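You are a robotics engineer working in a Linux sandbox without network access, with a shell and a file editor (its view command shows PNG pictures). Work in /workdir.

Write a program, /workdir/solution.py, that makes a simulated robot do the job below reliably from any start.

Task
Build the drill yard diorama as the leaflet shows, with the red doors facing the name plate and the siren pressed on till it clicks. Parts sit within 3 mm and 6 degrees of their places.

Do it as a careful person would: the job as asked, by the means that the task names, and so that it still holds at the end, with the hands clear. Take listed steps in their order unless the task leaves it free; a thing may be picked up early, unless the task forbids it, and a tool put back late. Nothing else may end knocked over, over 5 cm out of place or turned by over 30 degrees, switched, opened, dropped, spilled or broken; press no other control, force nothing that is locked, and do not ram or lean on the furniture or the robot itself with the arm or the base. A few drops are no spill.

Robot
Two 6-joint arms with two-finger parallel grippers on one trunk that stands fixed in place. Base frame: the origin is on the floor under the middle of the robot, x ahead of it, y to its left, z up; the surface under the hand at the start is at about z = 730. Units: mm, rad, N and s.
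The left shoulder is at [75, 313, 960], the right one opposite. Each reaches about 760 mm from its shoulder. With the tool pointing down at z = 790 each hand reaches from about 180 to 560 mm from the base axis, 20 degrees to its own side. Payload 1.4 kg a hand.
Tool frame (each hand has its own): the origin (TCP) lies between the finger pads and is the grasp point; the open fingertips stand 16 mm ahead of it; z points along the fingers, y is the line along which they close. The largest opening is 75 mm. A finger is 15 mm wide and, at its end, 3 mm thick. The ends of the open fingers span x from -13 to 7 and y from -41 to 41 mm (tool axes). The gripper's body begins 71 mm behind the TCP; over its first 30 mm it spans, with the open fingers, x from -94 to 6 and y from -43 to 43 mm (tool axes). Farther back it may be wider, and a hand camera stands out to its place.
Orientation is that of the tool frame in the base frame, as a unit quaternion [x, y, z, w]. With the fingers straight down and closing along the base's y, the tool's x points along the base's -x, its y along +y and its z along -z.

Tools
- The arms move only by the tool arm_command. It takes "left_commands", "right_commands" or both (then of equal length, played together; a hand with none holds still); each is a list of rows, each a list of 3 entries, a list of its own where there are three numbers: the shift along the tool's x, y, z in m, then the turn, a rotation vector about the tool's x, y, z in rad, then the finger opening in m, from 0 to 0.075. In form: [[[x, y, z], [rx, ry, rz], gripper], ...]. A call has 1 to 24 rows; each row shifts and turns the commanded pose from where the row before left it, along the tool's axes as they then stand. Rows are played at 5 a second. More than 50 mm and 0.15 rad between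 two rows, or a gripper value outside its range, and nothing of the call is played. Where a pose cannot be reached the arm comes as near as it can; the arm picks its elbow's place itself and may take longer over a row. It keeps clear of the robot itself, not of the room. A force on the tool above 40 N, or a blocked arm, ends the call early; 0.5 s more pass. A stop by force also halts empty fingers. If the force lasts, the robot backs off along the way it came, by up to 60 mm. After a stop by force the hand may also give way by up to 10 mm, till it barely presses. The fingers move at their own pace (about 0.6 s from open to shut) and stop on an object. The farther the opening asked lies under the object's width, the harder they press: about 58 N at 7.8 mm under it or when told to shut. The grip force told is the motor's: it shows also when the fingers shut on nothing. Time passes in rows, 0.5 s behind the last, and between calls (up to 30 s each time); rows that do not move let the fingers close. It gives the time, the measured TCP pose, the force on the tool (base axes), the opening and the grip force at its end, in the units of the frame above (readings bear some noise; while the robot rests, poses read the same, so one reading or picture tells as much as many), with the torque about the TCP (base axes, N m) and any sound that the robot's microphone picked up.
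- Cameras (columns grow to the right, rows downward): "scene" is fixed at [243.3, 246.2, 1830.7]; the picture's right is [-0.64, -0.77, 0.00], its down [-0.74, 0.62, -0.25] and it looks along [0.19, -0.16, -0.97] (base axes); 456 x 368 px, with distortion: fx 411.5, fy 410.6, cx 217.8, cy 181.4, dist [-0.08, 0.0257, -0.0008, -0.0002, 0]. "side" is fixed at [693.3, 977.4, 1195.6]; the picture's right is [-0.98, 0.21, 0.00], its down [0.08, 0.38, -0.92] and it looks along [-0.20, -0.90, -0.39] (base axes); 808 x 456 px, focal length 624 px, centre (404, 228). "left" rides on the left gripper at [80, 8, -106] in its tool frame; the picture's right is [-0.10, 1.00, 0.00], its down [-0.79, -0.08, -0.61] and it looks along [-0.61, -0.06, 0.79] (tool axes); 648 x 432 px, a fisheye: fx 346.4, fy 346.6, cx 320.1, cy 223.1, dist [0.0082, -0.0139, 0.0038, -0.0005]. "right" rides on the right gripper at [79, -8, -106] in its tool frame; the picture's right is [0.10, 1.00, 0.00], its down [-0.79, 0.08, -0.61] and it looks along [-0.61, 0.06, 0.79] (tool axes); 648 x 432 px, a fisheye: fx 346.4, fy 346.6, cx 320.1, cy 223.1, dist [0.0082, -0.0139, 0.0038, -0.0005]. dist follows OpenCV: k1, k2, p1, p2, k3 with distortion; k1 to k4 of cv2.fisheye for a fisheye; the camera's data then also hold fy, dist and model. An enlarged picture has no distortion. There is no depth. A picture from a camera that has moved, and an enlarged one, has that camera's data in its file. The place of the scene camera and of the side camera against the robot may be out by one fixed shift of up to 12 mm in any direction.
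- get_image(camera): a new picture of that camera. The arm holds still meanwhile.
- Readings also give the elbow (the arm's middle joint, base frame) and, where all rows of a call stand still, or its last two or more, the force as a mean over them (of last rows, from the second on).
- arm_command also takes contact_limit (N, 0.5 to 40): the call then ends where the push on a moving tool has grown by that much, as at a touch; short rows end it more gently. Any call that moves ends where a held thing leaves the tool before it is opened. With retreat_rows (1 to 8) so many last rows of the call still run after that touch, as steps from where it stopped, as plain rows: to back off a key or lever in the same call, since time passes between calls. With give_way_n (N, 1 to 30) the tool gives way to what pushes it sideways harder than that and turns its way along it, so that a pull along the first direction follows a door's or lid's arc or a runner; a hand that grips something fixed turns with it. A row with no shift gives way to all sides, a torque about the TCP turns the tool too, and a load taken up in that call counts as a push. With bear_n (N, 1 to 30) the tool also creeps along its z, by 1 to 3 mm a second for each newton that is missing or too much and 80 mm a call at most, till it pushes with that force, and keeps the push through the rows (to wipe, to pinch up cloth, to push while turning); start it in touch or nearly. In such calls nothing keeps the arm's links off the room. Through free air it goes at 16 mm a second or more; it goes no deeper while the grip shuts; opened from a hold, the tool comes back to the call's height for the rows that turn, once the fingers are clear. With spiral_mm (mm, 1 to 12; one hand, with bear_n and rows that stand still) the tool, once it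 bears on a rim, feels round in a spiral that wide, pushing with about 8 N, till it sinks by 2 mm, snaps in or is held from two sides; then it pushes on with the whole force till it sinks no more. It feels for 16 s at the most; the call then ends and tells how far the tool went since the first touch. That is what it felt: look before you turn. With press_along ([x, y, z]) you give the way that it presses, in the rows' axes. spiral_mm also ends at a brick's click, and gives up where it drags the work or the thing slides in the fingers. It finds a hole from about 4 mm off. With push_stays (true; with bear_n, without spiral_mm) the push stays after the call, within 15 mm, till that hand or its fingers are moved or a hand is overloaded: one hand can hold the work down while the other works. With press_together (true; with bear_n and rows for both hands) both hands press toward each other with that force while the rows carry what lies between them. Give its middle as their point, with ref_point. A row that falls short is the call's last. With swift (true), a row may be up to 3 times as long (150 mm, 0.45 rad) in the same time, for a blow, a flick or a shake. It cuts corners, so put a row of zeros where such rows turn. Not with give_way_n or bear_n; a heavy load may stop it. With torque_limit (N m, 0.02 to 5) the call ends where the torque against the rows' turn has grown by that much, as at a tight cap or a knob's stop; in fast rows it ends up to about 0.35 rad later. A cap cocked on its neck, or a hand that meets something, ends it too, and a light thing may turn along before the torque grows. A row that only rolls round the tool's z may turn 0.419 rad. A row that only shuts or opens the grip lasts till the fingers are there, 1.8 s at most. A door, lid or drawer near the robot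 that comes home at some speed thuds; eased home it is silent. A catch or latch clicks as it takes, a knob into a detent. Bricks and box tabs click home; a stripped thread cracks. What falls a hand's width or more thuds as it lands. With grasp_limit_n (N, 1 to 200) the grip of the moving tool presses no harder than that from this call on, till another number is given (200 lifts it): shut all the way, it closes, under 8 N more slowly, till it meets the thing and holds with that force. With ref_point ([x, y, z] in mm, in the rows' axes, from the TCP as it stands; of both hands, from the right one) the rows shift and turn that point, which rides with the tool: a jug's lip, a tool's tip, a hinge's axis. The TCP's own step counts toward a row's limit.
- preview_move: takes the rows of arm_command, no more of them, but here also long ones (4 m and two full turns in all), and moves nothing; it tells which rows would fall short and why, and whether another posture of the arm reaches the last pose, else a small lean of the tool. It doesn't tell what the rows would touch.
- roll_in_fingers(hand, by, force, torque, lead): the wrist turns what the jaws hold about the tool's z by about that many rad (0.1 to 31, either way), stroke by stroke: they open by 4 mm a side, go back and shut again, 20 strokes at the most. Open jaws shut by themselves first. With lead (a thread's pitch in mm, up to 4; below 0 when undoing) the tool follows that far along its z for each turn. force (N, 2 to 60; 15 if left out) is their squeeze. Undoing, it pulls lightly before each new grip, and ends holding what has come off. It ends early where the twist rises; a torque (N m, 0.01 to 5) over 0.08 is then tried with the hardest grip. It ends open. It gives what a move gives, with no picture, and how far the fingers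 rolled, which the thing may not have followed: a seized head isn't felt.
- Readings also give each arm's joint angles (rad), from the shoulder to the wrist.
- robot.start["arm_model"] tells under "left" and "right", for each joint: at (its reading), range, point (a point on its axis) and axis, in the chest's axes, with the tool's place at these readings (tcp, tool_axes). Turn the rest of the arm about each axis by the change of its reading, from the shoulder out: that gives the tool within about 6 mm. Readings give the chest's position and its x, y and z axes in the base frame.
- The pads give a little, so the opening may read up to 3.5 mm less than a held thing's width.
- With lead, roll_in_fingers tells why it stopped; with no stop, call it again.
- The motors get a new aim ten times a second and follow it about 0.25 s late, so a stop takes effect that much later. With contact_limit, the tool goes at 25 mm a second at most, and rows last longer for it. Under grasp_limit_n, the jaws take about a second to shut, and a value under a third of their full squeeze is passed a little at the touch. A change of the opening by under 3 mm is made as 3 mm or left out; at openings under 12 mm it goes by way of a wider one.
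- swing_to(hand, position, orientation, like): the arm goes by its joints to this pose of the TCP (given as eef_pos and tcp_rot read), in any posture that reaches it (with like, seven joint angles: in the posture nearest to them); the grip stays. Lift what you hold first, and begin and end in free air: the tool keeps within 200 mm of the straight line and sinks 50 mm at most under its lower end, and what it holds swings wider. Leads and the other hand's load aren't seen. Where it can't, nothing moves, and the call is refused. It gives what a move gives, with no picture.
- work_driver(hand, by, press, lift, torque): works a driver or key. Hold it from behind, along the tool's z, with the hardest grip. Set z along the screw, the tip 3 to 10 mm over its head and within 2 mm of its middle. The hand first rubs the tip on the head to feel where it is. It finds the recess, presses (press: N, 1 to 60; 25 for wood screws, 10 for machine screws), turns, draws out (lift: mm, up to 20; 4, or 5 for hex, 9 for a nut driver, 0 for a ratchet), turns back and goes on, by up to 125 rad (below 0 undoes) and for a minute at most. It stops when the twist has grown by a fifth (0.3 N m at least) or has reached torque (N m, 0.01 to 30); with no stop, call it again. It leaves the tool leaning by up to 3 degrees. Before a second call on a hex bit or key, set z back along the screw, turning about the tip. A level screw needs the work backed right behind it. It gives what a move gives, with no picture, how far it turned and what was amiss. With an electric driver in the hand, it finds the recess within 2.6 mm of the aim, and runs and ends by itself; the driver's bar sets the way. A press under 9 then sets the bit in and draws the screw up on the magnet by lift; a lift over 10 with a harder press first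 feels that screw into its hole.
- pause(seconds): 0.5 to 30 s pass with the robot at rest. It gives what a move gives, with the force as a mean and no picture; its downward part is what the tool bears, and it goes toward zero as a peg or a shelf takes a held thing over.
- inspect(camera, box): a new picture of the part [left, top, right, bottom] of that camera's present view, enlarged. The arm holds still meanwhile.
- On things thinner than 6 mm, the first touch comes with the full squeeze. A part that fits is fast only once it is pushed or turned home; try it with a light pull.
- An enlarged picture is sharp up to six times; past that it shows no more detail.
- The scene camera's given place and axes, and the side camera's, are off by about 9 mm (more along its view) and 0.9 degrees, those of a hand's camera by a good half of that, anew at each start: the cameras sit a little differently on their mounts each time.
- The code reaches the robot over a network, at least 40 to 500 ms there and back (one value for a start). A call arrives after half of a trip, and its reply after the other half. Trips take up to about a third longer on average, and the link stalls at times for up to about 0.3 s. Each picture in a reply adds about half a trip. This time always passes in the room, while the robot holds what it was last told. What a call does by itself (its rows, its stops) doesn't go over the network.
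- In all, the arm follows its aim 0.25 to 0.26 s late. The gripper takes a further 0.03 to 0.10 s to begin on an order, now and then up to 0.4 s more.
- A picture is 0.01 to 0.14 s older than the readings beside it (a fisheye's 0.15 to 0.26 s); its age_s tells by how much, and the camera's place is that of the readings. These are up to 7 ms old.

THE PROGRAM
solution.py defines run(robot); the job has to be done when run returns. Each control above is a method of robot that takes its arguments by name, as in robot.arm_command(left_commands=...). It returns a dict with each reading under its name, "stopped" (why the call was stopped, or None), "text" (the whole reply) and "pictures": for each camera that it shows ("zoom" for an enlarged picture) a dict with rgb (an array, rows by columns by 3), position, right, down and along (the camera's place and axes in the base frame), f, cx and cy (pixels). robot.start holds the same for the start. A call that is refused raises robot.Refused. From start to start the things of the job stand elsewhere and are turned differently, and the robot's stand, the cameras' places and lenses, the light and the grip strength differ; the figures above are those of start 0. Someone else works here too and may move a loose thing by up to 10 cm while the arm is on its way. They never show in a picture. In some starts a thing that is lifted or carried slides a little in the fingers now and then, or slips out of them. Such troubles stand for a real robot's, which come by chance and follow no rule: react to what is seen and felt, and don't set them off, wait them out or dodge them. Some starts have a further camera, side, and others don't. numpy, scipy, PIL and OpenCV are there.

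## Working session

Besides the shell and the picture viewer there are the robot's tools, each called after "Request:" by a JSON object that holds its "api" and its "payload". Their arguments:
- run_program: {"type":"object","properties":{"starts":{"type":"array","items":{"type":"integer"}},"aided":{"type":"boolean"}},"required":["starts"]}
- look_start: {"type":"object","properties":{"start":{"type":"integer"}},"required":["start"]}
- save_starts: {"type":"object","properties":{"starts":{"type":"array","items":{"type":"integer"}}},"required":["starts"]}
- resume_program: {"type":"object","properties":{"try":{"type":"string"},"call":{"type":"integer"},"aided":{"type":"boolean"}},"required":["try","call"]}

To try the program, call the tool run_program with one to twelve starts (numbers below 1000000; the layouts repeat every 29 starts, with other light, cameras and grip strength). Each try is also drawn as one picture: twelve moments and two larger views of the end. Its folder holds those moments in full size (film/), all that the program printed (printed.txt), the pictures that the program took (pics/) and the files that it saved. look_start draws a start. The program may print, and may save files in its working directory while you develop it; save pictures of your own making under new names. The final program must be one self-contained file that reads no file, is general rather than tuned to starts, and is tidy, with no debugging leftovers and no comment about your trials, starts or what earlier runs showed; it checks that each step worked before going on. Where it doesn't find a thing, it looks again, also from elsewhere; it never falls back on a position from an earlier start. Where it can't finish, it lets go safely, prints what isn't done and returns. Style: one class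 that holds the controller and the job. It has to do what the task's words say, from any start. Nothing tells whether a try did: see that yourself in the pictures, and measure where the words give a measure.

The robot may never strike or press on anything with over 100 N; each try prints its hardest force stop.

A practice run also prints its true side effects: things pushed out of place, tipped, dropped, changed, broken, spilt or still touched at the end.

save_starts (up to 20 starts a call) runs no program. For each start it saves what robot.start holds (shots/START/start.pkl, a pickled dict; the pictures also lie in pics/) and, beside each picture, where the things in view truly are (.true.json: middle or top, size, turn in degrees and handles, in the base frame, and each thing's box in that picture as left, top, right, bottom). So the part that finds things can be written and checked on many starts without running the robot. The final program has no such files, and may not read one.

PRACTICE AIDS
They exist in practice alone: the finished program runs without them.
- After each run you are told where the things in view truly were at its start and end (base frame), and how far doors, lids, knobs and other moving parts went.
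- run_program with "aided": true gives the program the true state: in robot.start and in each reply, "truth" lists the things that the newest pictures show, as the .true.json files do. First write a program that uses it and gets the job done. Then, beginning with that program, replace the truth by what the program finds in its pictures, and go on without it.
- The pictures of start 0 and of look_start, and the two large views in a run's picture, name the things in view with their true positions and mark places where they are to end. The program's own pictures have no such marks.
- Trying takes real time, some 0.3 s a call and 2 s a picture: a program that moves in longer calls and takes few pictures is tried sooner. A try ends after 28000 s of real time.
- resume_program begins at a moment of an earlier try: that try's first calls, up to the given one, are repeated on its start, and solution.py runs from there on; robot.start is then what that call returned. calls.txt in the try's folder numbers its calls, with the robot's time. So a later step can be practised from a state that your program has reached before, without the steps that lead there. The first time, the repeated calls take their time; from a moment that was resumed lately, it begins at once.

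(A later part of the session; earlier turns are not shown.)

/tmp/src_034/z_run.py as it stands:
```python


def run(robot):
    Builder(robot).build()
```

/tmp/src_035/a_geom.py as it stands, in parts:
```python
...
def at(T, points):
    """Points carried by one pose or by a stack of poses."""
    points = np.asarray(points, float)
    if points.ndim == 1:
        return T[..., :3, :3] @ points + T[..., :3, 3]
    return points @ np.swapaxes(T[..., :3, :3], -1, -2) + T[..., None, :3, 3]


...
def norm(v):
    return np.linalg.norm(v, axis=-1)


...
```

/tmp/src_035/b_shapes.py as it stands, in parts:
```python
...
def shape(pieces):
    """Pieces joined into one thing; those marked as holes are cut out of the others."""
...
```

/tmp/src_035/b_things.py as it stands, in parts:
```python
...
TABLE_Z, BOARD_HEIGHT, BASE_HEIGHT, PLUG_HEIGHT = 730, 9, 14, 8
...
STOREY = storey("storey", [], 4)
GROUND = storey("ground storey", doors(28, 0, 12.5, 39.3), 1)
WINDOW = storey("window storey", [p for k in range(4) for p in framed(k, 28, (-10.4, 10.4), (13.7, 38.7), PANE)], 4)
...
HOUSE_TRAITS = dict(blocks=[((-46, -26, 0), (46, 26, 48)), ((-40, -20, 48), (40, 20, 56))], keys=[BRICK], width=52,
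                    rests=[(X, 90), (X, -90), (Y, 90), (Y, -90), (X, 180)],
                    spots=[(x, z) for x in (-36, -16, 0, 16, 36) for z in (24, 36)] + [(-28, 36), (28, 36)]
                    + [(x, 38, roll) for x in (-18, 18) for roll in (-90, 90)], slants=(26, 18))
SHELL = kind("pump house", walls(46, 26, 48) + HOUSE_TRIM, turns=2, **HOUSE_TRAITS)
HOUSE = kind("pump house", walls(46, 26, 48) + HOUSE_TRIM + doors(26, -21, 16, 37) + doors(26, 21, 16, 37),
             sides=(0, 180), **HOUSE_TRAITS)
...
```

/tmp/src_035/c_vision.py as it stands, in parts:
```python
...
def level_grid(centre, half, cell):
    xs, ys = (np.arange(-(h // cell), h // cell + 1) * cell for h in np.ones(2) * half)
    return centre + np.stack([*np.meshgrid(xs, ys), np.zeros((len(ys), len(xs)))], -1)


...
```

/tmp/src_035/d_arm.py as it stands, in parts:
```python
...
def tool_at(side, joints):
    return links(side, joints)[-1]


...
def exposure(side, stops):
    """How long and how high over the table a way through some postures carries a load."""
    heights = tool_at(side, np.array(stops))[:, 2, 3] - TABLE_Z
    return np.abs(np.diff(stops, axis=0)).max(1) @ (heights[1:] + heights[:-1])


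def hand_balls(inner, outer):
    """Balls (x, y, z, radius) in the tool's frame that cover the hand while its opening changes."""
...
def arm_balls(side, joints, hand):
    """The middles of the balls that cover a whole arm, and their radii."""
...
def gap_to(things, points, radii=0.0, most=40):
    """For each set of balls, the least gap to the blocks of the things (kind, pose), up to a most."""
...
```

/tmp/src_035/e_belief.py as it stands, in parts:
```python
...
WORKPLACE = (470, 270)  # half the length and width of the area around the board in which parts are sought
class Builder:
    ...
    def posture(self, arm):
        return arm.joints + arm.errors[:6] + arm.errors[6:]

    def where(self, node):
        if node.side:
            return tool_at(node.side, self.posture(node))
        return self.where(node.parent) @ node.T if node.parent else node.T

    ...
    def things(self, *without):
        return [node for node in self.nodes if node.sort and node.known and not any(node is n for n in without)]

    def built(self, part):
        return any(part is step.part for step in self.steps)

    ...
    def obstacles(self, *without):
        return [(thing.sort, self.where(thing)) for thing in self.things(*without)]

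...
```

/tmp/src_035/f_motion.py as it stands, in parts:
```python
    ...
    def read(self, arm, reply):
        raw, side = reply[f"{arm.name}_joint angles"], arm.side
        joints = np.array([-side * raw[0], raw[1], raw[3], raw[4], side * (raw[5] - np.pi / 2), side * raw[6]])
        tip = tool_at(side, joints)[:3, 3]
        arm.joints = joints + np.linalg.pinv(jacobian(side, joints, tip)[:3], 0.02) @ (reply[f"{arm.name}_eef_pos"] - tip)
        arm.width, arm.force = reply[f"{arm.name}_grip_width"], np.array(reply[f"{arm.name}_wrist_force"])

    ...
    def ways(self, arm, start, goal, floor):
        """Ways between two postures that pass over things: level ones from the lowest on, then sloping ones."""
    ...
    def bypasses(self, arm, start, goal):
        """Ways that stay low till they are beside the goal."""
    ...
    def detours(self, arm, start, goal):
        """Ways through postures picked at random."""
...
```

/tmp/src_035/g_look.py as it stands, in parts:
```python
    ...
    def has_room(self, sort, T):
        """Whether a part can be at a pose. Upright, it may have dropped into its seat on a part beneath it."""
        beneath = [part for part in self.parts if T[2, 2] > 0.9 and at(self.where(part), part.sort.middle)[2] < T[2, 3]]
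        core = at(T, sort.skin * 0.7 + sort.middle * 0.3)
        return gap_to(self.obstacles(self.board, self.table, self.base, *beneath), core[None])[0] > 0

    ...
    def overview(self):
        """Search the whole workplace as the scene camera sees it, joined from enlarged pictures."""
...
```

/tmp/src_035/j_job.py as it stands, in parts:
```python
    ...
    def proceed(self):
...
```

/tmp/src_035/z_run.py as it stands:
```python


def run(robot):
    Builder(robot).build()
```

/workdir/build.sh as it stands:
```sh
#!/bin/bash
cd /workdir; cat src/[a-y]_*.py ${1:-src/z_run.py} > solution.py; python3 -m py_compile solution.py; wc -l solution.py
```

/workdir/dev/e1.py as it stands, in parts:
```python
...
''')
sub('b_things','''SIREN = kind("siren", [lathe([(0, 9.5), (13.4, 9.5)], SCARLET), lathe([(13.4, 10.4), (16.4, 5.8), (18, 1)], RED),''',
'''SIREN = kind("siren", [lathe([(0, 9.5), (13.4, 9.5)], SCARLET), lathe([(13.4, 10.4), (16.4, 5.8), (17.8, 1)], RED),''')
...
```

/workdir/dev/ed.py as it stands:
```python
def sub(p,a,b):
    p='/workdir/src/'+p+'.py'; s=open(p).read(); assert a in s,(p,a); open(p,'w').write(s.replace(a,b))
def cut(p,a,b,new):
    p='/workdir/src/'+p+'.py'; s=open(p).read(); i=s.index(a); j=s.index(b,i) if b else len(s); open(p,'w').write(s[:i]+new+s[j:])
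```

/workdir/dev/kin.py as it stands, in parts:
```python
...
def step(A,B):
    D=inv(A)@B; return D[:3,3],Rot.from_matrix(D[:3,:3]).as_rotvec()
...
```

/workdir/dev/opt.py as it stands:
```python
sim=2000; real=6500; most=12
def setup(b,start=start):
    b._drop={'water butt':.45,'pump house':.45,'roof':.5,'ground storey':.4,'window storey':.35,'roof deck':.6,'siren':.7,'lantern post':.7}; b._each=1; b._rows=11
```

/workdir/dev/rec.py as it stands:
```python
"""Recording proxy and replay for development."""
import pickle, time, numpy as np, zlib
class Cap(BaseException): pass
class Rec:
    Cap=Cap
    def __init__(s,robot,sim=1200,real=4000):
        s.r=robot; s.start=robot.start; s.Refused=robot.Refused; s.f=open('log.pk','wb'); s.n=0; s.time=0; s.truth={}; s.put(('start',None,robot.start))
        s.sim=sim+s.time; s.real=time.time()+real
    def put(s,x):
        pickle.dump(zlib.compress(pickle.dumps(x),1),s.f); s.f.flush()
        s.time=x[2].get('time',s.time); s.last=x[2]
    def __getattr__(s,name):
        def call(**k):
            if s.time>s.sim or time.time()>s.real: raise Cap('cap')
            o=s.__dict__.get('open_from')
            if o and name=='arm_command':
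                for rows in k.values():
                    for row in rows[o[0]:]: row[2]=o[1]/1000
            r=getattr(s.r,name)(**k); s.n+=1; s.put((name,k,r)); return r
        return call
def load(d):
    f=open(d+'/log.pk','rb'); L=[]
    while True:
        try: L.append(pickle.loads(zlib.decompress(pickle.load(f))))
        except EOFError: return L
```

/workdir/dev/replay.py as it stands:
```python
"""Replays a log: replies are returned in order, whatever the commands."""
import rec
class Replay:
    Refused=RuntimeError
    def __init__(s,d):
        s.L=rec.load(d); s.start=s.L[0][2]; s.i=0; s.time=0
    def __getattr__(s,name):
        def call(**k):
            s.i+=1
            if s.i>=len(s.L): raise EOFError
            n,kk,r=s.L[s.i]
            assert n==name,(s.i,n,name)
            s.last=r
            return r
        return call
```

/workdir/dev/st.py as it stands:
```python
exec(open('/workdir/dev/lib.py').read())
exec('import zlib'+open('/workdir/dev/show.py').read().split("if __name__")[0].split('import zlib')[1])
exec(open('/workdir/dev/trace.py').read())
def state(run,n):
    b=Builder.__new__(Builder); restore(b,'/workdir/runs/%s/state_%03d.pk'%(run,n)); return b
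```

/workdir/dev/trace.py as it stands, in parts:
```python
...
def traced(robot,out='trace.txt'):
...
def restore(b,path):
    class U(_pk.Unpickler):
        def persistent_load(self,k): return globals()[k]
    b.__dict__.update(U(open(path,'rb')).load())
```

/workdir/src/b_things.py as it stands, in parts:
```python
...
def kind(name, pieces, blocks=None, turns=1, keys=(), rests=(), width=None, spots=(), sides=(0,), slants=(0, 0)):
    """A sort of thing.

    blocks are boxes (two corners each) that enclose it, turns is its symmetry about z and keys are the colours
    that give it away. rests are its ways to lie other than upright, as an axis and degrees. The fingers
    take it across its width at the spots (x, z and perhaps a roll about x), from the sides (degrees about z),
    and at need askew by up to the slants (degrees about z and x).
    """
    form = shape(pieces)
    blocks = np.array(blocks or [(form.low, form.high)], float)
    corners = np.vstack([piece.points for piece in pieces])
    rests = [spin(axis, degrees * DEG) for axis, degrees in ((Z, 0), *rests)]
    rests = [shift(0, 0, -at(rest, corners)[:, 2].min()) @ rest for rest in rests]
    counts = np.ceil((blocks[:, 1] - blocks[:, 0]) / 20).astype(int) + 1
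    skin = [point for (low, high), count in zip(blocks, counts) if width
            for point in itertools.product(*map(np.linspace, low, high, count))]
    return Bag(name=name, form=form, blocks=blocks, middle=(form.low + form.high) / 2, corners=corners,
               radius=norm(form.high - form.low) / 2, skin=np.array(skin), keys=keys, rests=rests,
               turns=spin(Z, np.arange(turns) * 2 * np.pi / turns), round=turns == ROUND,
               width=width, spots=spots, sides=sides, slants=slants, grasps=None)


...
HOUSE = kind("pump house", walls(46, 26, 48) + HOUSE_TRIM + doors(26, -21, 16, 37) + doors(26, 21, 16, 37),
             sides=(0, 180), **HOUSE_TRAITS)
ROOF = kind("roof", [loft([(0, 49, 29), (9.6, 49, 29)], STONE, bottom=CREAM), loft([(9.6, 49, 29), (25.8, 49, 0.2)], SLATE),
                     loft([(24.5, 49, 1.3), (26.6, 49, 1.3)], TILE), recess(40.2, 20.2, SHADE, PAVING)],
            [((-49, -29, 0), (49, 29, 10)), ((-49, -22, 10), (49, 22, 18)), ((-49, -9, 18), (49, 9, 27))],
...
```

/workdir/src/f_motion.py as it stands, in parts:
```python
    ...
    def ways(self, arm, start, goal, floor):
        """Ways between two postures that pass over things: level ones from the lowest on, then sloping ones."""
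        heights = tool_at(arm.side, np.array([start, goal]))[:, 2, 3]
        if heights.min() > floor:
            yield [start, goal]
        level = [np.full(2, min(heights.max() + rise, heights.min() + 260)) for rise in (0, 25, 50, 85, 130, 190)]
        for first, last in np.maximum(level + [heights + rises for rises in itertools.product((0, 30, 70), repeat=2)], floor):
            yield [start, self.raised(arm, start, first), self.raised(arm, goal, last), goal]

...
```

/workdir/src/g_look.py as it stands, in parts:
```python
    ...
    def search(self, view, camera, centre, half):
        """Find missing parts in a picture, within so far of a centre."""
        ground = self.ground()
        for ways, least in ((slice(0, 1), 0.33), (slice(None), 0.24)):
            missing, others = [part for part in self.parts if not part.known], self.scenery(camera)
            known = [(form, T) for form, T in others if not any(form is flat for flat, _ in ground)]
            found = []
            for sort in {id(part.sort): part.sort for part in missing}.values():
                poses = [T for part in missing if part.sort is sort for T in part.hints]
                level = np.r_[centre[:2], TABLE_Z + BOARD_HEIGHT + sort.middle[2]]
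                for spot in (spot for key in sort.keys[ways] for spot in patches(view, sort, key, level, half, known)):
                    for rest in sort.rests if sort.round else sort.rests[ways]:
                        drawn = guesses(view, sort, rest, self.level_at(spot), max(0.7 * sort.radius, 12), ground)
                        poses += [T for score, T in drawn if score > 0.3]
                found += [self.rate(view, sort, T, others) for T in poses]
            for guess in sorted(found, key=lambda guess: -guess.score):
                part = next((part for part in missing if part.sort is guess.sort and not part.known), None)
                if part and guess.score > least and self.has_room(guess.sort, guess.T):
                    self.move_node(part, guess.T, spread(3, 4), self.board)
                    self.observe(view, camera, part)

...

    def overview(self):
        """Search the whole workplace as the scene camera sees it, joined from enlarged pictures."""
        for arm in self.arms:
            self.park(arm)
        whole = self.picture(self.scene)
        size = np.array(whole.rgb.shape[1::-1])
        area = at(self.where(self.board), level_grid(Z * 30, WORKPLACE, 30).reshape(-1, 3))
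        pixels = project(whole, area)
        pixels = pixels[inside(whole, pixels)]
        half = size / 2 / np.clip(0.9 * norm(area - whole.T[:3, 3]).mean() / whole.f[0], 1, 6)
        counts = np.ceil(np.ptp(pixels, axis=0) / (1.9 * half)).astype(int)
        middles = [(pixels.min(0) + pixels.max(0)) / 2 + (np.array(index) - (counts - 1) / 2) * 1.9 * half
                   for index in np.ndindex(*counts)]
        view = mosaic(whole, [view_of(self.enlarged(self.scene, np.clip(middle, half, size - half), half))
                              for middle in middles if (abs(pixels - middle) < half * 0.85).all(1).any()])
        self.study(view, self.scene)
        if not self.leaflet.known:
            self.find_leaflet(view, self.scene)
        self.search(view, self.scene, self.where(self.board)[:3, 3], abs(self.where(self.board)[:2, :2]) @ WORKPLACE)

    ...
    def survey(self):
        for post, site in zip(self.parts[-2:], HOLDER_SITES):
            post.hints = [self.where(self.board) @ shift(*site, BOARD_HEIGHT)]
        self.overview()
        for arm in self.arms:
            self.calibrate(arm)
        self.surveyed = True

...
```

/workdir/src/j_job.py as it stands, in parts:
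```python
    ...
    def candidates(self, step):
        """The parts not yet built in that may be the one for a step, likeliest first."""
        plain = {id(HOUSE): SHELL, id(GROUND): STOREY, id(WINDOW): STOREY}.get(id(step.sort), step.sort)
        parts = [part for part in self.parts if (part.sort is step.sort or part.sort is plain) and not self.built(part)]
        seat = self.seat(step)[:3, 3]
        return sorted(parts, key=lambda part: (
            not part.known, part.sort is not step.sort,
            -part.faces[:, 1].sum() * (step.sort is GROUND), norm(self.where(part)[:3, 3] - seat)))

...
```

```bash
cd /workdir; cat > dev/t52.py <<'EOF'
exec(open('/workdir/dev/st.py').read())
import replay,os
run,n,upto=sys.argv[1],int(sys.argv[2]),int(sys.argv[3])
r=replay.Replay('/workdir/runs/'+run); r.i=n; r.Cap=EOFError
type(r).n=property(lambda s:s.i)
os.chdir('/tmp'); B,say=traced(r,'/tmp/trace.txt'); b=B.__new__(B); b.robot=r; restore(b,'/workdir/runs/%s/state_%03d.pk'%(run,n))
old=B.travel
def travel(self,arm,goal,opening=None,parking=False):
    if arm.load:
        start=self.posture(arm); obstacles=self.obstacles(arm.load)
        hand=np.r_[hand_balls(arm.width,arm.width), np.pad(at(arm.load.T, arm.load.sort.skin), ((0, 0), (0, 1)))]
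        print('from',tool_at(arm.side,start)[:3,3].round(),'to',tool_at(arm.side,goal)[:3,3].round(), start.round(2),goal.round(2))
        for t in self.things(): print(t.sort.name,self.where(t)[:3,3].round())
        ends=tool_at(arm.side, np.array([start, goal]))[:, :2, 3]
        al=[('w',s) for s in self.ways(arm,start,goal,TABLE_Z)]+[('b',s) for s in self.bypasses(arm,start,goal)]+[('d',s) for s in self.detours(arm,start,goal)]
        al.sort(key=lambda p:exposure(arm.side,p[1]))
        for k,stops in al[:45]:
            path = np.vstack([np.linspace(a, b, int(np.abs(b - a).max() / 0.025) + 2) for a, b in zip(stops, stops[1:])])
            gaps = self.gaps(arm, path, hand, obstacles)
            away = norm(tool_at(arm.side, path)[:, None, :2, 3] - ends)
            wanted = np.minimum((gaps[[0, -1]] - 2 + 0.2 * away).min(1), 25)
            i=(gaps-wanted).argmin()
            worst=min([(gap_to([o],*arm_balls(arm.side,path[i:i+1],hand))[0],o[0].name) for o in obstacles])
            print(k,int(exposure(arm.side,stops)),int(tool_at(arm.side,path)[:,2,3].max()),'lack %.0f gap %.0f at %d/%d'%((gaps-wanted).min(),gaps[i],i,len(path)),worst[1],int(worst[0]))
        raise SystemExit
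    return old(self,arm,goal,opening,parking)
B.travel=travel
while r.i<upto:
    b.proceed()
EOF
python3 dev/t52.py 035_start309 63 73
```

```text
from [ 496. -321.  803.] to [433.  59. 819.] [-0.1  0.8  1.4  0.9  0.4  1.5] [0.8 1.1 0.8 1.1 0.2 0.8]
trunk [0. 0. 0.]
board [407.  54. 724.]
table [407.  54. 724.]
base [407.  54. 733.]
leaflet [643.  -8. 723.]
water butt [441. -50. 747.]
pump house [ 490. -346.  752.]
roof [ 439. -185.  734.]
ground storey [271. 108. 735.]
window storey [546. 119. 733.]
window storey [563. 319. 733.]
roof deck [319. 345. 734.]
siren [274. -79. 734.]
lantern post [ 437. -266.  742.]
lantern post [ 497. -266.  732.]
w 139 818 lack -34 gap -13 at 29/36 water butt -11
w 139 818 lack -34 gap -13 at 31/40 water butt -11
d 144 885 lack -102 gap -77 at 39/90 table -77
w 160 819 lack -34 gap -14 at 32/41 water butt -11
d 167 875 lack -78 gap -53 at 39/63 table -49
w 182 833 lack -33 gap -13 at 34/43 water butt -10
b 186 818 lack -33 gap -8 at 13/62 lantern post -5
w 189 848 lack -33 gap -8 at 14/44 lantern post -4
b 198 819 lack -36 gap -13 at 35/62 water butt -12
d 202 904 lack -73 gap -48 at 32/60 table -46
d 209 861 lack -32 gap -7 at 10/49 lantern post -6
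d 210 869 lack -75 gap -51 at 37/73 table -49
b 216 820 lack -39 gap -14 at 40/66 water butt -12
b 228 818 lack -38 gap -13 at 31/74 water butt -12
w 232 848 lack -33 gap -8 at 17/47 lantern post -4
w 237 888 lack -33 gap -8 at 11/45 lantern post -6
w 239 844 lack -32 gap -7 at 19/48 lantern post -4
b 245 819 lack -33 gap -8 at 33/76 water butt -6
d 247 850 lack -42 gap -17 at 31/67 board -13
w 249 873 lack -33 gap -8 at 20/49 lantern post -6
b 250 820 lack -33 gap -8 at 18/76 lantern post -4
b 260 829 lack -34 gap -9 at 16/65 lantern post -7
b 263 829 lack -33 gap -8 at 16/67 lantern post -6
b 265 818 lack -38 gap -13 at 33/83 water butt -11
b 276 830 lack -35 gap -10 at 18/70 lantern post -6
w 279 888 lack -32 gap -7 at 12/48 lantern post -5
b 283 820 lack -34 gap -9 at 18/85 lantern post -5
d 285 891 lack -76 gap -51 at 30/69 table -49
b 296 822 lack -34 gap -9 at 14/87 lantern post -6
w 299 873 lack -33 gap -8 at 20/53 lantern post -5
b 314 829 lack -32 gap -7 at 19/77 lantern post -4
w 318 868 lack -30 gap -5 at 15/53 lantern post -4
b 321 829 lack -32 gap -7 at 18/79 lantern post -4
b 321 830 lack -33 gap -8 at 21/79 lantern post -4
d 321 886 lack -47 gap -22 at 47/78 table -20
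d 322 897 lack -47 gap -22 at 37/69 table -20
d 326 916 lack -33 gap -8 at 14/60 lantern post -5
d 326 880 lack -33 gap -8 at 45/67 lantern post -4
d 338 913 lack -51 gap -26 at 45/74 table -24
d 345 899 lack -42 gap -17 at 41/69 board -14
w 347 888 lack -28 gap -3 at 22/54 lantern post 0
d 351 963 lack -19 gap 4 at 10/51 lantern post 5
b 363 830 lack -33 gap -8 at 13/87 lantern post -6
b 365 830 lack -34 gap -9 at 21/88 lantern post -5
d 367 884 lack -35 gap -10 at 15/62 lantern post -6
```

```bash
cd /workdir; sed -n 89,113p runs/035_start309/trace.txt | cut -c1-200; sed -n 73,108p runs/035_start309/calls.txt | cut -c1-110; cat src/c_vision.py | sed -n '/^def patches/,/^def mosaic/p' | head -90
```

```text
 75   113  seek pump house
 77   116   see right base 0.42/221 1.6mm 0.2d; NO window 0.44/71 0.4mm 0.1d; NO lanter 0.11/68 0.5mm 0.3d
 77   116   overview
 86   123    see scene base 0.50/219 0.0mm 0.0d; board 0.55/239 0.1mm 0.0d
 88   128   see right base 0.43/196 1.7mm 0.6d; NO lanter 0.15/83 0.7mm 0.0d
 90   131   see right board 0.64/242 3.3mm 0.4d; NO lanter 0.24/45 0.4mm 0.2d
 93   139   see left base 0.53/47 1.8mm 0.2d; board 0.41/248 1.6mm 0.2d; NO window 0.57/65 0.5mm 0.1d
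 95   142   see left base 0.60/201 1.3mm 0.2d; NO window 0.73/50 0.5mm 0.1d
 98   148   see right base 0.42/212 3.9mm 0.4d
100   151   see right base 0.37/213 4.0mm 0.3d
103   159   see left base 0.51/226 1.6mm 0.2d
105   162   see left base 0.55/206 2.9mm 0.4d
105   162  seek pump house
108   170   see right base 0.42/51 1.6mm 0.1d; board 0.70/243 1.8mm 0.2d; NO lanter 0.13/69 0.2mm 0.2d
108   170   overview
116   173    see scene base 0.50/219 0.0mm 0.0d; board 0.54/238 0.1mm 0.0d
118   178   see right base 0.43/191 1.5mm 0.5d; NO lanter 0.15/82 0.5mm 0.1d
120   181   see right board 0.65/242 2.5mm 0.3d; NO lanter 0.23/49 0.4mm 0.2d
123   188   see left base 0.59/91 1.4mm 0.2d
125   191   see left base 0.59/226 1.8mm 0.2d; NO window 0.70/46 0.4mm 0.0d
128   198   see right base 0.42/212 3.6mm 0.4d
130   201   see right base 0.38/212 3.8mm 0.4d; NO lanter 0.53/14 0.2mm 0.1d
133   208   see left base 0.50/229 1.3mm 0.1d
135   211   see left base 0.54/207 1.6mm 0.2d
135   211  withdraw left
73 110.7 s arm_command
74 111.9 s arm_command
75 113.4 s arm_command
76 115.7 s arm_command
77 115.8 s get_image
78 121.8 s arm_command
79 123.0 s arm_command
80 123.1 s get_image
81 123.3 s inspect
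82 123.5 s inspect
83 123.6 s inspect
84 123.8 s inspect
85 124.0 s inspect
86 124.2 s inspect
87 128.1 s arm_command
88 128.2 s get_image
89 131.2 s arm_command
90 131.3 s get_image
91 136.0 s arm_command
92 138.6 s arm_command
93 138.8 s get_image
94 141.6 s arm_command
95 141.7 s get_image
96 146.0 s arm_command
97 148.4 s arm_command
98 148.5 s get_image
99 151.3 s arm_command
100 151.4 s get_image
101 155.2 s arm_command
102 158.7 s arm_command
103 158.8 s get_image
104 161.9 s arm_command
105 162.0 s get_image
106 166.9 s arm_command
107 169.8 s arm_command
108 169.9 s get_image
def patches(view, sort, key, centre, half, known):
    """The likeliest places, on a level around the centre, where a key colour of a sort shows outside known things."""
    cell = np.clip(sort.radius / 25, 1.5, 5)
    grid, eye = level_grid(centre, half, cell), view.T[:3, 3]
    off = seen_tints(view, grid, 1.5)[..., None, :] - tints(np.multiply([key, GREY, CLOTH], 0.95))
    sharp = norm(off / (0.3, 0.04, 0.04))
    coarse = grid[::3, ::3]
    free = cast(known, eye, unit(coarse.reshape(-1, 3) - eye))[2].reshape(coarse.shape[:2]) < 0
    free = cv2.resize(cv2.erode(free.astype(np.uint8), np.ones((3, 3))), grid.shape[1::-1])
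    likeness = np.exp(-0.5 * norm(off[..., 0, :] / TINT_SCALE) ** 2) * (sharp.argmin(-1) == 0)
    likeness *= free * inside(view, project(view, grid))
    width = min(sort.radius, 1.5 * sort.form.high[0]) / cell
    heat = cv2.GaussianBlur(likeness.astype(np.float32), (0, 0), width / 2)
    peaks = np.argwhere((heat == cv2.dilate(heat, np.ones((int(width) | 1,) * 2))) & (heat > 0.008))
    return [grid[i, j] for i, j in sorted(peaks, key=lambda p: -heat[p[0], p[1]])[:8 if key in (BRICK, STONE) else 4]]


def guesses(view, sort, rest, centre, half, ground, count=2):
    """The poses of a thing, lying in one way on the level of the centre, whose drawings best match the picture."""
    cell, eye = max(sort.radius / 16, 1.0), view.T[:3, 3]
    middle = at(rest, sort.middle)
    grid = level_grid(centre + Z * middle[2], np.add(half, 1.2 * sort.radius), cell)
    seen = np.ascontiguousarray(seen_tints(view, grid, cell) / TINT_SCALE, np.float32)
    patch = level_grid(centre + Z * middle[2], 1.2 * sort.radius, cell / 2)
    size = (len(patch) + 1) // 2
    rays = unit(patch.reshape(-1, 3) - eye)
    behind = cast(ground, eye, rays)[1]
    period = 360 // len(sort.turns) if abs(rest[2, 2]) > 0.99 else 360
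    found = []
    for yaw in np.arange(0, period, 15):
        T = shift(centre) @ spin(Z, yaw * DEG) @ shift(-middle[0], -middle[1], 0) @ rest
        _, colour, which = cast([(sort.form, T)], eye, rays)
        drawn = np.where(which[:, None] == 0, colour, behind).reshape(patch.shape).astype(np.float32)
        drawn = tints(cv2.GaussianBlur(drawn, (0, 0), 1.1)[::2, ::2]) / TINT_SCALE
        mask = cv2.dilate((which == 0).reshape(patch.shape[:2]).astype(np.uint8), np.ones((11, 11)))[::2, ::2]
        score = np.nan_to_num(cv2.matchTemplate(seen, drawn, cv2.TM_CCOEFF_NORMED, mask=mask), posinf=0)
        i, j = np.unravel_index(score.argmax(), score.shape)
        found.append((score[i, j], shift(grid[i + size // 2, j + size // 2] - centre - Z * middle[2]) @ T))
    return sorted(found, key=lambda guess: -guess[0])[:count]


def mosaic(whole, parts):
```

```bash
cd /workdir/dev; python3 show.py 035_start309 77 86 88 90 cols=2 w=560 2>&1 | tail -3
```

```text
(no output)
```

View /tmp/s.png

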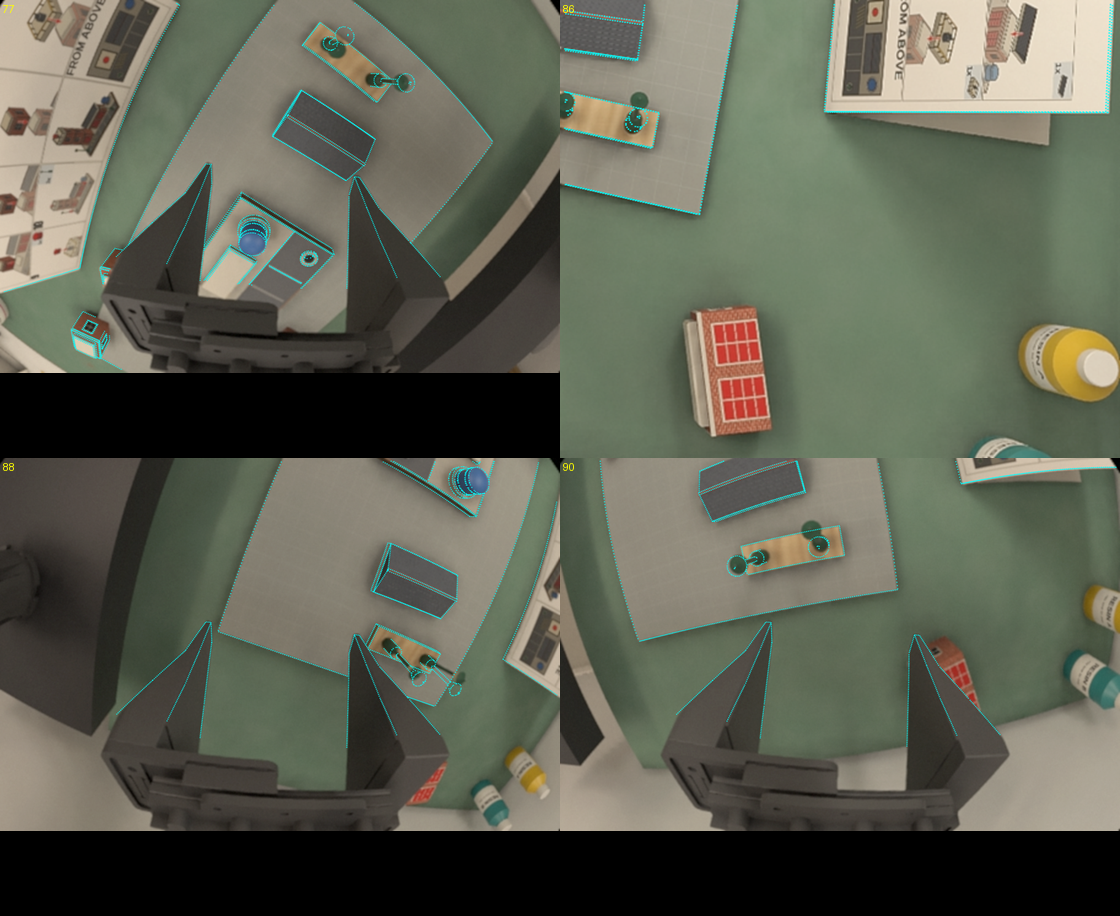

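```bash
cd /workdir; cat > /tmp/e.py <<'EOF'
import sys; sys.path.insert(0,'/workdir/dev')
from ed import *
sub('g_look','''    def overview(self):
        """Search the whole workplace as the scene camera sees it, joined from enlarged pictures."""''','''    def overview(self, margin=0):
        """Search the whole workplace as the scene camera sees it, joined from enlarged pictures."""''')
sub('g_look','''        size = np.array(whole.rgb.shape[1::-1])
        area = at(self.where(self.board), level_grid(Z * 30, WORKPLACE, 30).reshape(-1, 3))''','''        size, extent = np.array(whole.rgb.shape[1::-1]), np.add(WORKPLACE, margin)
        area = at(self.where(self.board), level_grid(Z * 30, extent, 30).reshape(-1, 3))''')
sub('g_look',"abs(self.where(self.board)[:2, :2]) @ WORKPLACE)","abs(self.where(self.board)[:2, :2]) @ extent)")
sub('g_look','''                self.overview()
                continue''','''                self.overview(70 * (part.sought > 1))
                continue''')
sub('f_motion',"for rise in (0, 25, 50, 85, 130, 190)]","for rise in (0, 25, 50, 80, 110, 145, 190)]")
EOF
python3 /tmp/e.py; cat dev/tail_dev.py; cat dev/opt_stress.py
```

```text
def run(robot):
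    import sys, time, traceback; sys.path.insert(0,'/workdir/dev')
    import rec
    exec(open('/workdir/dev/trace.py').read(),globals())
    import os,re; opt={'start':int((re.findall(r'start(\d+)',os.getcwd()) or [0])[-1]),'restore':restore}; exec(open('/workdir/dev/opt.py').read(),globals(),opt)
    t0=time.time(); c0=time.process_time(); r=rec.Rec(robot,opt.get('sim',1200),opt.get('real',4000)); B,say=traced(r)
    if 'state' in opt: b=B.__new__(B); b.robot=r; restore(b,'/workdir/runs/'+opt['state']); r.n=int(opt['state'][-6:-3])
    else: b=B(r)
    b._most=opt.get('most',99); b._upto=opt.get('upto',99)
    try:
        if 'setup' in opt: opt['setup'](b)
        b.build()
    except BaseException: say(traceback.format_exc()); print(traceback.format_exc().strip().split('\n')[-1])
    print('done',sum(bool(s.part) for s in b.steps),'real %d cpu %d sim %d'%(time.time()-t0,time.process_time()-c0,r.time))
sim=2000; real=6000; most=14; upto=99
def setup(b,start=start):
    if start<160: b._drop={'water butt':.4,'pump house':.5,'roof':.7,'ground storey':.4,'window storey':.35,'roof deck':.8,'siren':.7,'lantern post':.7}; b._each=1
    else: b._tilt=(85,110); b._toss={'roof deck':1,'ground storey':.6,'window storey':.3,'siren':.7,'lantern post':.5}
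```

```bash
cd /workdir; echo "sim=1500; real=5000; most=14; state='035_start309/state_105.pk'" > dev/opt.py; ./build.sh dev/tail_dev.py
```

```text
2063 solution.py
```

Request:
{"api": "resume_program", "payload": {"try": "035_start309", "call": 105}}

```text
start 309: the program ran to its end; ended at 223 s after 35 calls; force stops 0; side effects: none; picture: runs/036_start309/film.png
truly, at the start (base frame, mm): tower ground storey middle [276.0, 106.0, 768.0], turned 87.0 degrees; tower window storey middle [550.0, 117.0, 768.0], turned -64.0 degrees; tower window storey middle [568.0, 317.0, 768.0], turned 15.0 degrees; tower roof deck middle [324.0, 344.0, 754.0], turned 93.0 degrees; model pump house middle [496.0, -349.0, 764.0], turned -100.0 degrees; pump house roof middle [444.0, -186.0, 752.0], turned -176.0 degrees; model water butt middle [269.0, -277.0, 758.0], turned 32.0 degrees; model lantern post middle [442.0, -267.0, 787.0], turned -90.0 degrees; model lantern post middle [502.0, -267.0, 787.0], turned -90.0 degrees; model siren middle [280.0, -80.0, 748.0], turned 136.0 degrees; diorama base middle [412.0, 53.0, 750.0], turned -90.0 degrees; diorama project board middle [412.0, 53.0, 739.0], turned -90.0 degrees
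truly, at the end (base frame, mm): tower ground storey middle [276.0, 106.0, 768.0], turned 87.0 degrees; tower window storey middle [550.0, 117.0, 768.0], turned -64.0 degrees; tower window storey middle [568.0, 317.0, 768.0], turned 15.0 degrees; tower roof deck middle [324.0, 344.0, 754.0], turned 93.0 degrees; model pump house middle [613.0, -442.0, 756.0], turned 108.0 degrees; pump house roof middle [444.0, -186.0, 752.0], turned -176.0 degrees; model water butt middle [446.0, -51.0, 772.0], turned 149.0 degrees; model lantern post middle [442.0, -267.0, 787.0], turned -90.0 degrees; model lantern post middle [501.0, -260.0, 788.0], turned -90.0 degrees; model siren middle [280.0, -80.0, 748.0], turned 136.0 degrees; diorama base middle [412.0, 53.0, 750.0], turned -90.0 degrees; diorama project board middle [412.0, 53.0, 739.0], turned -90.0 degrees
Setback: the pump house is nowhere to be seen
Setback: the pump house is nowhere to be seen
Setback: the pump house is nowhere to be seen
Setback: the pump house is nowhere to be seen
Setback: the pump house is nowhere to be seen
Setback: the pump house is nowhere to be seen
Setback: the pump house is nowhere to be seen
Setback: the pump house is nowhere to be seen
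Setback: the pump house is nowhere to be seen
Setback: the pump house is nowhere to be seen
Not in place: pump house, roof, ground storey, window storey, window storey, roof deck, si
done 1 real 58 cpu 7 sim 223
```

```bash
cd /workdir; head -14 runs/036_start309/trace.txt | cut -c1-200; ls runs/036_start309; cat > dev/t53.py <<'EOF'
exec(open('/workdir/dev/st.py').read())
import replay,os
run,n,upto=sys.argv[1],int(sys.argv[2]),int(sys.argv[3])
r=replay.Replay('/workdir/runs/'+run); r.i=n; r.Cap=EOFError
type(r).n=property(lambda s:s.i)
os.chdir('/tmp'); B,say=traced(r,'/tmp/trace.txt'); b=B.__new__(B); b.robot=r; restore(b,'/workdir/runs/%s/state_%03d.pk'%(run,n))
old=B.rate
def rate(self,view,sort,T,*a,**k):
    g=old(self,view,sort,T,*a,**k); print(r.i,sort.name,T[:3,3].round(),g.T[:3,3].round(),g.T[:3,2].round(1),round(g.score,2),self.has_room(sort,g.T)); return g
B.rate=rate
op=patches
def patches(*a):
    o=op(*a); print('patches',a[4],np.round(o).tolist()); return o
while r.i<upto:
    b.proceed()
EOF
python3 dev/t53.py 035_start309 63 90 2>&1 | tail -30
```

```text
105   162  seek pump house
108   169   see right base 0.42/51 2.1mm 0.2d; board 0.70/243 1.7mm 0.2d; NO lanter 0.13/68 0.2mm 0.1d
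108   169   overview 
116   173    see scene base 0.51/219 0.0mm 0.0d; board 0.55/239 0.1mm 0.0d
118   178   see right base 0.43/186 0.6mm 0.5d; NO lanter 0.16/82 0.6mm 0.1d
120   180   see right board 0.65/242 2.9mm 0.3d; NO lanter 0.24/46 0.3mm 0.1d
123   188   see left base 0.59/101 1.2mm 0.2d
125   191   see left base 0.59/220 1.8mm 0.2d
128   198   see right base 0.41/211 3.1mm 0.4d
130   200   see right base 0.38/213 3.1mm 0.2d; NO lanter 0.54/14 0.2mm 0.1d
133   208   see left base 0.49/229 2.0mm 0.2d
135   211   see left base 0.54/206 1.8mm 0.2d
135   211  withdraw left
136   213  withdraw right
calls.txt
film
film.png
log.pk
pics
printed.txt
solution.py
state_105.pk
state_135.pk
state_136.pk
state_137.pk
state_138.pk
state_139.pk
trace.txt
trace.txt.pk
Traceback (most recent call last):
  File "/workdir/dev/t53.py", line 15, in <module>
    b.proceed()
    ~~~~~~~~~^^
  File "/tmp/all.py", line 2019, in proceed
    self.advance(step)
    ~~~~~~~~~~~~^^^^^^
  File "<string>", line 130, in advance
  File "/tmp/all.py", line 1985, in advance
    self.pick(part, step)
    ~~~~~~~~~^^^^^^^^^^^^
  File "<string>", line 17, in g
  File "/tmp/all.py", line 1750, in pick
    self.see_load(arm, None, spread(5, 7) if askew else spread(1, 2))
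    ~~~~~~~~~~~~~^^^^^^^^^^^^^^^^^^^^^^^^^^^^^^^^^^^^^^^^^^^^^^^^^^^^
  File "<string>", line 103, in see_load
  File "/tmp/all.py", line 1798, in see_load
    found = self.fit_load(view, arm, arm.hold, doubt)
  File "/tmp/all.py", line 1785, in fit_load
    found = self.rate(view, sort, T, self.scenery(arm.camera, arm.load), pivot, prior, shade=1.1)
  File "/workdir/dev/t53.py", line 9, in rate
    g=old(self,view,sort,T,*a,**k); print(r.i,sort.name,T[:3,3].round(),g.T[:3,3].round(),g.T[:3,2].round(1),round(g.score,2),self.has_room(sort,g.T)); return g
                                    ~~~~~^^^^^^^^^^^^^^^^^^^^^^^^^^^^^^^^^^^^^^^^^^^^^^^^^^^^^^^^^^^^^^^^^^^^^^^^^^^^^^^^^^^^^^^^^^^^^^^^^^^^^^^^^^^^^
  File "<string>", line 109, in <lambda>
TypeError: argument of type 'int' is not iterable
```

```bash
cd /workdir; sed -i 's/print(r.i,sort/P(r.i,sort/; s/print(.patches.,/P("patches",/; s/^old=B.rate/P=lambda *a: sys.stdout.write(" ".join(map(str,a))+"\\n")\nold=B.rate/' dev/t53.py; cat dev/replay.py | head -40; python3 dev/t53.py 035_start309 105 117 2>&1 | head -30 | cut -c1-220
```

```text
"""Replays a log: replies are returned in order, whatever the commands."""
import rec
class Replay:
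    Refused=RuntimeError
    def __init__(s,d):
        s.L=rec.load(d); s.start=s.L[0][2]; s.i=0; s.time=0
    def __getattr__(s,name):
        def call(**k):
            s.i+=1
            if s.i>=len(s.L): raise EOFError
            n,kk,r=s.L[s.i]
            assert n==name,(s.i,n,name)
            s.last=r
            return r
        return call
patches 220 []
108 pump house [ 510. -204.  763.] [ 510. -204.  764.] [-0.   0.2  1. ] 0.01 True
108 pump house [ 510. -204.  758.] [ 510. -204.  759.] [-0.   0.2  1. ] 0.01 True
patches 220 []
108 pump house [ 510. -204.  763.] [ 510. -204.  764.] [-0.   0.2  1. ] 0.01 True
108 pump house [ 510. -204.  758.] [ 510. -204.  759.] [-0.   0.2  1. ] 0.01 True
patches [341.  540.6] [[619.0, -484.0, 767.0]]
116 pump house [ 510. -204.  763.] [ 510. -208.  763.] [-0.1 -0.2  1. ] 0.01 True
116 pump house [ 510. -204.  758.] [ 510. -208.  758.] [-0.1 -0.2  1. ] 0.0 True
patches [341.  540.6] [[619.0, -484.0, 767.0]]
116 pump house [ 510. -204.  763.] [ 510. -208.  763.] [-0.1 -0.2  1. ] 0.01 True
116 pump house [ 510. -204.  758.] [ 510. -208.  758.] [-0.1 -0.2  1. ] 0.0 True
116 pump house [ 634. -436.  756.] [ 634. -432.  755.] [-1.  -0.3  0. ] 0.22 True
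116 pump house [ 635. -429.  756.] [ 633. -432.  755.] [-1.  -0.3  0. ] 0.24 True
116 pump house [ 634. -436.  756.] [ 634. -432.  755.] [-1.  -0.3  0. ] 0.21 True
116 pump house [ 635. -429.  756.] [ 633. -432.  755.] [-1.  -0.3  0. ] 0.23 True
116 pump house [ 631. -436.  776.] [ 632. -432.  775.] [-1.  -0.3 -0. ] 0.09 True
116 pump house [ 632. -429.  776.] [ 631. -429.  774.] [-1.  -0.3 -0. ] 0.08 True
116 pump house [ 631. -436.  776.] [ 632. -432.  775.] [-1.  -0.3 -0. ] 0.11 True
116 pump house [ 632. -429.  776.] [ 631. -429.  775.] [-1.  -0.3 -0. ] 0.09 True
116 pump house [ 611. -443.  786.] [ 608. -440.  785.] [ 0.1  0.  -1. ] 0.13 True
116 pump house [ 615. -443.  786.] [ 608. -440.  785.] [ 0.1  0.  -1. ] 0.17 True
patches 220 []
118 pump house [ 510. -204.  763.] [ 511. -204.  765.] [0.  0.1 1. ] 0.0 True
118 pump house [ 510. -204.  758.] [ 511. -203.  761.] [0.1 0.1 1. ] 0.0 True
patches 220 []
118 pump house [ 510. -204.  763.] [ 511. -204.  765.] [0.  0.1 1. ] 0.0 True
118 pump house [ 510. -204.  758.] [ 511. -203.  761.] [0.1 0.1 1. ] 0.0 True
patches 220 [[614.0, -393.0, 767.0]]
120 pump house [ 510. -204.  763.] [ 511. -207.  763.] [-0.  -0.1  1. ] 0.01 True
```

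```bash
cd /workdir; cat > /tmp/e.py <<'EOF'
import sys; sys.path.insert(0,'/workdir/dev')
from ed import *
sub('b_things',"width=width, spots=spots, sides=sides, slants=slants, grasps=None)","width=width, spots=spots, sides=sides, slants=slants, grasps=None, guises=())")
sub('b_things',"""             sides=(0, 180), **HOUSE_TRAITS)
""","""             sides=(0, 180), **HOUSE_TRAITS)
STOREY.guises, SHELL.guises = (GROUND, WINDOW), (HOUSE,)  # what each may turn out to be once its walls are seen
""")
sub('g_look',"""                found += [self.rate(view, sort, T, others) for T in poses]
""","""                found += [self.rate(view, sort, T, others) for T in poses]
            for guess in found:
                if guess.score > 0.1 and abs(guess.T[2, 2]) < 0.5:  # lying, it may show its doors or a window
                    for guise, T in itertools.product(guess.sort.guises, guess.T @ guess.sort.turns):
                        guess.score = max(guess.score, self.rate(view, guise, T, others).score)
""")
sub('j_job',"""        plain = {id(HOUSE): SHELL, id(GROUND): STOREY, id(WINDOW): STOREY}.get(id(step.sort), step.sort)
        parts = [part for part in self.parts if (part.sort is step.sort or part.sort is plain) and not self.built(part)]
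""","""        parts = [part for part in self.parts
                 if any(step.sort is sort for sort in (part.sort, *part.sort.guises)) and not self.built(part)]
""")
EOF
python3 /tmp/e.py; python3 dev/t53.py 035_start309 105 117 2>&1 | grep "^116" | cut -c1-220 | tail -14; sed -n '/^def restore/,/^def /p;/^def snapshot/,/^def /p' dev/trace.py | head -40
```

```text
116 pump house [ 631. -436.  776.] [ 632. -432.  775.] [-1.  -0.3 -0. ] 0.11 True
116 pump house [ 632. -429.  776.] [ 631. -429.  775.] [-1.  -0.3 -0. ] 0.09 True
116 pump house [ 611. -443.  786.] [ 608. -440.  785.] [ 0.1  0.  -1. ] 0.13 True
116 pump house [ 615. -443.  786.] [ 608. -440.  785.] [ 0.1  0.  -1. ] 0.17 True
116 pump house [ 634. -432.  755.] [ 633. -432.  755.] [-1.  -0.3  0. ] 0.23 True
116 pump house [ 634. -432.  755.] [ 634. -432.  755.] [-1.  -0.3  0. ] 0.34 True
116 pump house [ 633. -432.  755.] [ 634. -432.  755.] [-1.  -0.3  0. ] 0.21 True
116 pump house [ 633. -432.  755.] [ 633. -432.  755.] [-1.  -0.3  0. ] 0.35 True
116 pump house [ 634. -432.  755.] [ 634. -432.  755.] [-1.  -0.3  0. ] 0.35 True
116 pump house [ 634. -432.  755.] [ 634. -432.  755.] [-1.  -0.3  0. ] 0.23 True
116 pump house [ 633. -432.  755.] [ 634. -432.  755.] [-1.  -0.3  0. ] 0.35 True
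116 pump house [ 633. -432.  755.] [ 634. -432.  755.] [-1.  -0.3 -0. ] 0.22 True
116 pump house [ 632. -432.  775.] [ 633. -432.  775.] [-1.  -0.3 -0. ] 0.1 True
116 pump house [ 632. -432.  775.] [ 635. -435.  775.] [-0.9 -0.3 -0.1] 0.14 True
def restore(b,path):
    class U(_pk.Unpickler):
        def persistent_load(self,k): return globals()[k]
    b.__dict__.update(U(open(path,'rb')).load())
```

```bash
cd /workdir; ./build.sh dev/tail_dev.py
```

```text
2068 solution.py
```

Request:
{"api": "resume_program", "payload": {"try": "035_start309", "call": 105}}

```text
start 309: the program ran to its end; ended at 672 s after 352 calls; force stops 0; side effects: none; picture: runs/037_start309/film.png
truly, at the start (base frame, mm): tower ground storey middle [276.0, 106.0, 768.0], turned 87.0 degrees; tower window storey middle [550.0, 117.0, 768.0], turned -64.0 degrees; tower window storey middle [568.0, 317.0, 768.0], turned 15.0 degrees; tower roof deck middle [324.0, 344.0, 754.0], turned 93.0 degrees; model pump house middle [496.0, -349.0, 764.0], turned -100.0 degrees; pump house roof middle [444.0, -186.0, 752.0], turned -176.0 degrees; model water butt middle [269.0, -277.0, 758.0], turned 32.0 degrees; model lantern post middle [442.0, -267.0, 787.0], turned -90.0 degrees; model lantern post middle [502.0, -267.0, 787.0], turned -90.0 degrees; model siren middle [280.0, -80.0, 748.0], turned 136.0 degrees; diorama base middle [412.0, 53.0, 750.0], turned -90.0 degrees; diorama project board middle [412.0, 53.0, 739.0], turned -90.0 degrees
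truly, at the end (base frame, mm): tower ground storey middle [436.0, 125.0, 782.0], turned -90.0 degrees; tower window storey middle [436.0, 125.0, 832.0], turned -90.0 degrees; tower window storey middle [436.0, 124.0, 882.0], turned -90.0 degrees; tower roof deck middle [436.0, 124.0, 918.0], turned -90.0 degrees; model pump house middle [438.0, 25.0, 781.0], turned -90.0 degrees; pump house roof middle [439.0, 24.0, 814.0], turned -90.0 degrees; model water butt middle [446.0, -51.0, 772.0], turned 149.0 degrees; model lantern post middle [366.0, 161.0, 792.0], turned -32.0 degrees; model lantern post middle [366.0, -55.0, 792.0], turned -61.0 degrees; model siren middle [436.0, 124.0, 936.0], turned 150.0 degrees; diorama base middle [412.0, 53.0, 750.0], turned -90.0 degrees; diorama project board middle [412.0, 53.0, 739.0], turned -90.0 degrees
Setback: the pump house is not to be seen in the fingers
Setback: the pump house is not to be seen in the fingers
The diorama is built.
done 10 real 1039 cpu 114 sim 672
```

```bash
cd /workdir; rm -rf /tmp/src_037; cp -r src /tmp/src_037; diff -rq src /tmp/src_035; grep -n -B7 -A3 "not to be seen in" runs/037_start309/trace.txt | cut -c1-170 | head -40; echo; grep -v " see \|miss \|withdraw" runs/035_start302/trace.txt | tail -48 | cut -c1-150
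```

```text
Files src/b_things.py and /tmp/src_035/b_things.py differ
Files src/f_motion.py and /tmp/src_035/f_motion.py differ
Files src/g_look.py and /tmp/src_035/g_look.py differ
Files src/j_job.py and /tmp/src_035/j_job.py differ
63-156   259   lower right 
64-158   261    see right base 0.46/221 0.6mm 0.1d
65-158   261      load 0.13 [15.8 -0.2  2.4] axis [-87  -1 -50] anchor [15.8 -0.1  2.4]
66-158   261      misfit [ 0.7 -1.3  6.5] 1.2d
67-158   261      miss [-0.7  1.3 -9. ] [ 1.2 -0.3 -0.1] 11.4 step [  0  27   0 -28   9   0]
68-160   264    see right base 0.43/219 1.0mm 0.1d
69-160   264      load 0.13 [15.8 -0.2  2.4] axis [-87  -1 -50] anchor [15.8 -0.1  2.4]
70:160   264   !! RuntimeError('the pump house is not to be seen in the fingers')
71-160   264  withdraw left
72-160   264  withdraw right
73-161   266  put right
--
88-169   273   lower right 
89-171   276    see right base 0.46/218 0.4mm 0.1d
90-171   276      load 0.12 [16.5 -0.2  2.6] axis [-88   0 -48] anchor [16.5 -0.1  2.6]
91-171   276      misfit [ 0.5 -1.4  5.4] 1.7d
92-171   276      miss [-0.5  1.4 -7.9] [ 1.7 -0.1 -0.1] 10.2 step [  0  25   0 -27  10   0]
93-173   278    see right base 0.43/214 0.6mm 0.0d
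94-173   278      load 0.12 [16.5 -0.2  2.6] axis [-88   0 -48] anchor [16.5 -0.1  2.6]
95:173   278   !! RuntimeError('the pump house is not to be seen in the fingers')
96-173   278  withdraw left
97-173   278  withdraw right
98-174   281  put right

396   879    grip 0 -> 0.0
397   879    lose siren
397   879    found ('siren', [508, -53, 738], -1.0)
397   879    reconsider right siren
398   879  pick siren siren
398   879   plan_pick siren siren 
398   879   shove siren siren
398   879    plan_shove siren siren
398   879      -> right [507.1 -63.1 737.6] [0. 1. 0.] 20 tilt 20 to [508.1 -33.6 737.6]
400   907    reconsider right siren
405   918    grip 75 -> 74.9
406   918    reconsider right siren
407   918  pick siren siren
407   918   plan_pick siren siren 
407   918   shove siren siren
407   918   !! RuntimeError('no hand can take the siren to its place')
408   932  pick siren siren
408   932   plan_pick siren siren 
408   932   shove siren siren
408   932   !! RuntimeError('no hand can take the siren to its place')
409   943  pick siren siren
409   943   plan_pick siren siren 
409   943   shove siren siren
409   943   !! RuntimeError('no hand can take the siren to its place')
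410   955  pick siren siren
410   955   plan_pick siren siren 
410   955   shove siren siren
410   955   !! RuntimeError('no hand can take the siren to its place')
411   966  pick siren siren
411   966   plan_pick siren siren 
411   966   shove siren siren
411   966   !! RuntimeError('no hand can take the siren to its place')
412   978  pick siren siren
412   978   plan_pick siren siren 
412   978   shove siren siren
412   978   !! RuntimeError('no hand can take the siren to its place')
413   990  pick siren siren
413   990   plan_pick siren siren 
413   990   shove siren siren
413   990   !! RuntimeError('no hand can take the siren to its place')
414  1002  pick siren siren
414  1002   plan_pick siren siren 
414  1002   shove siren siren
414  1002   !! RuntimeError('no hand can take the siren to its place')
415  1014  pick siren siren
415  1014   plan_pick siren siren 
415  1014   shove siren siren
415  1014   !! RuntimeError('no hand can take the siren to its place')
```

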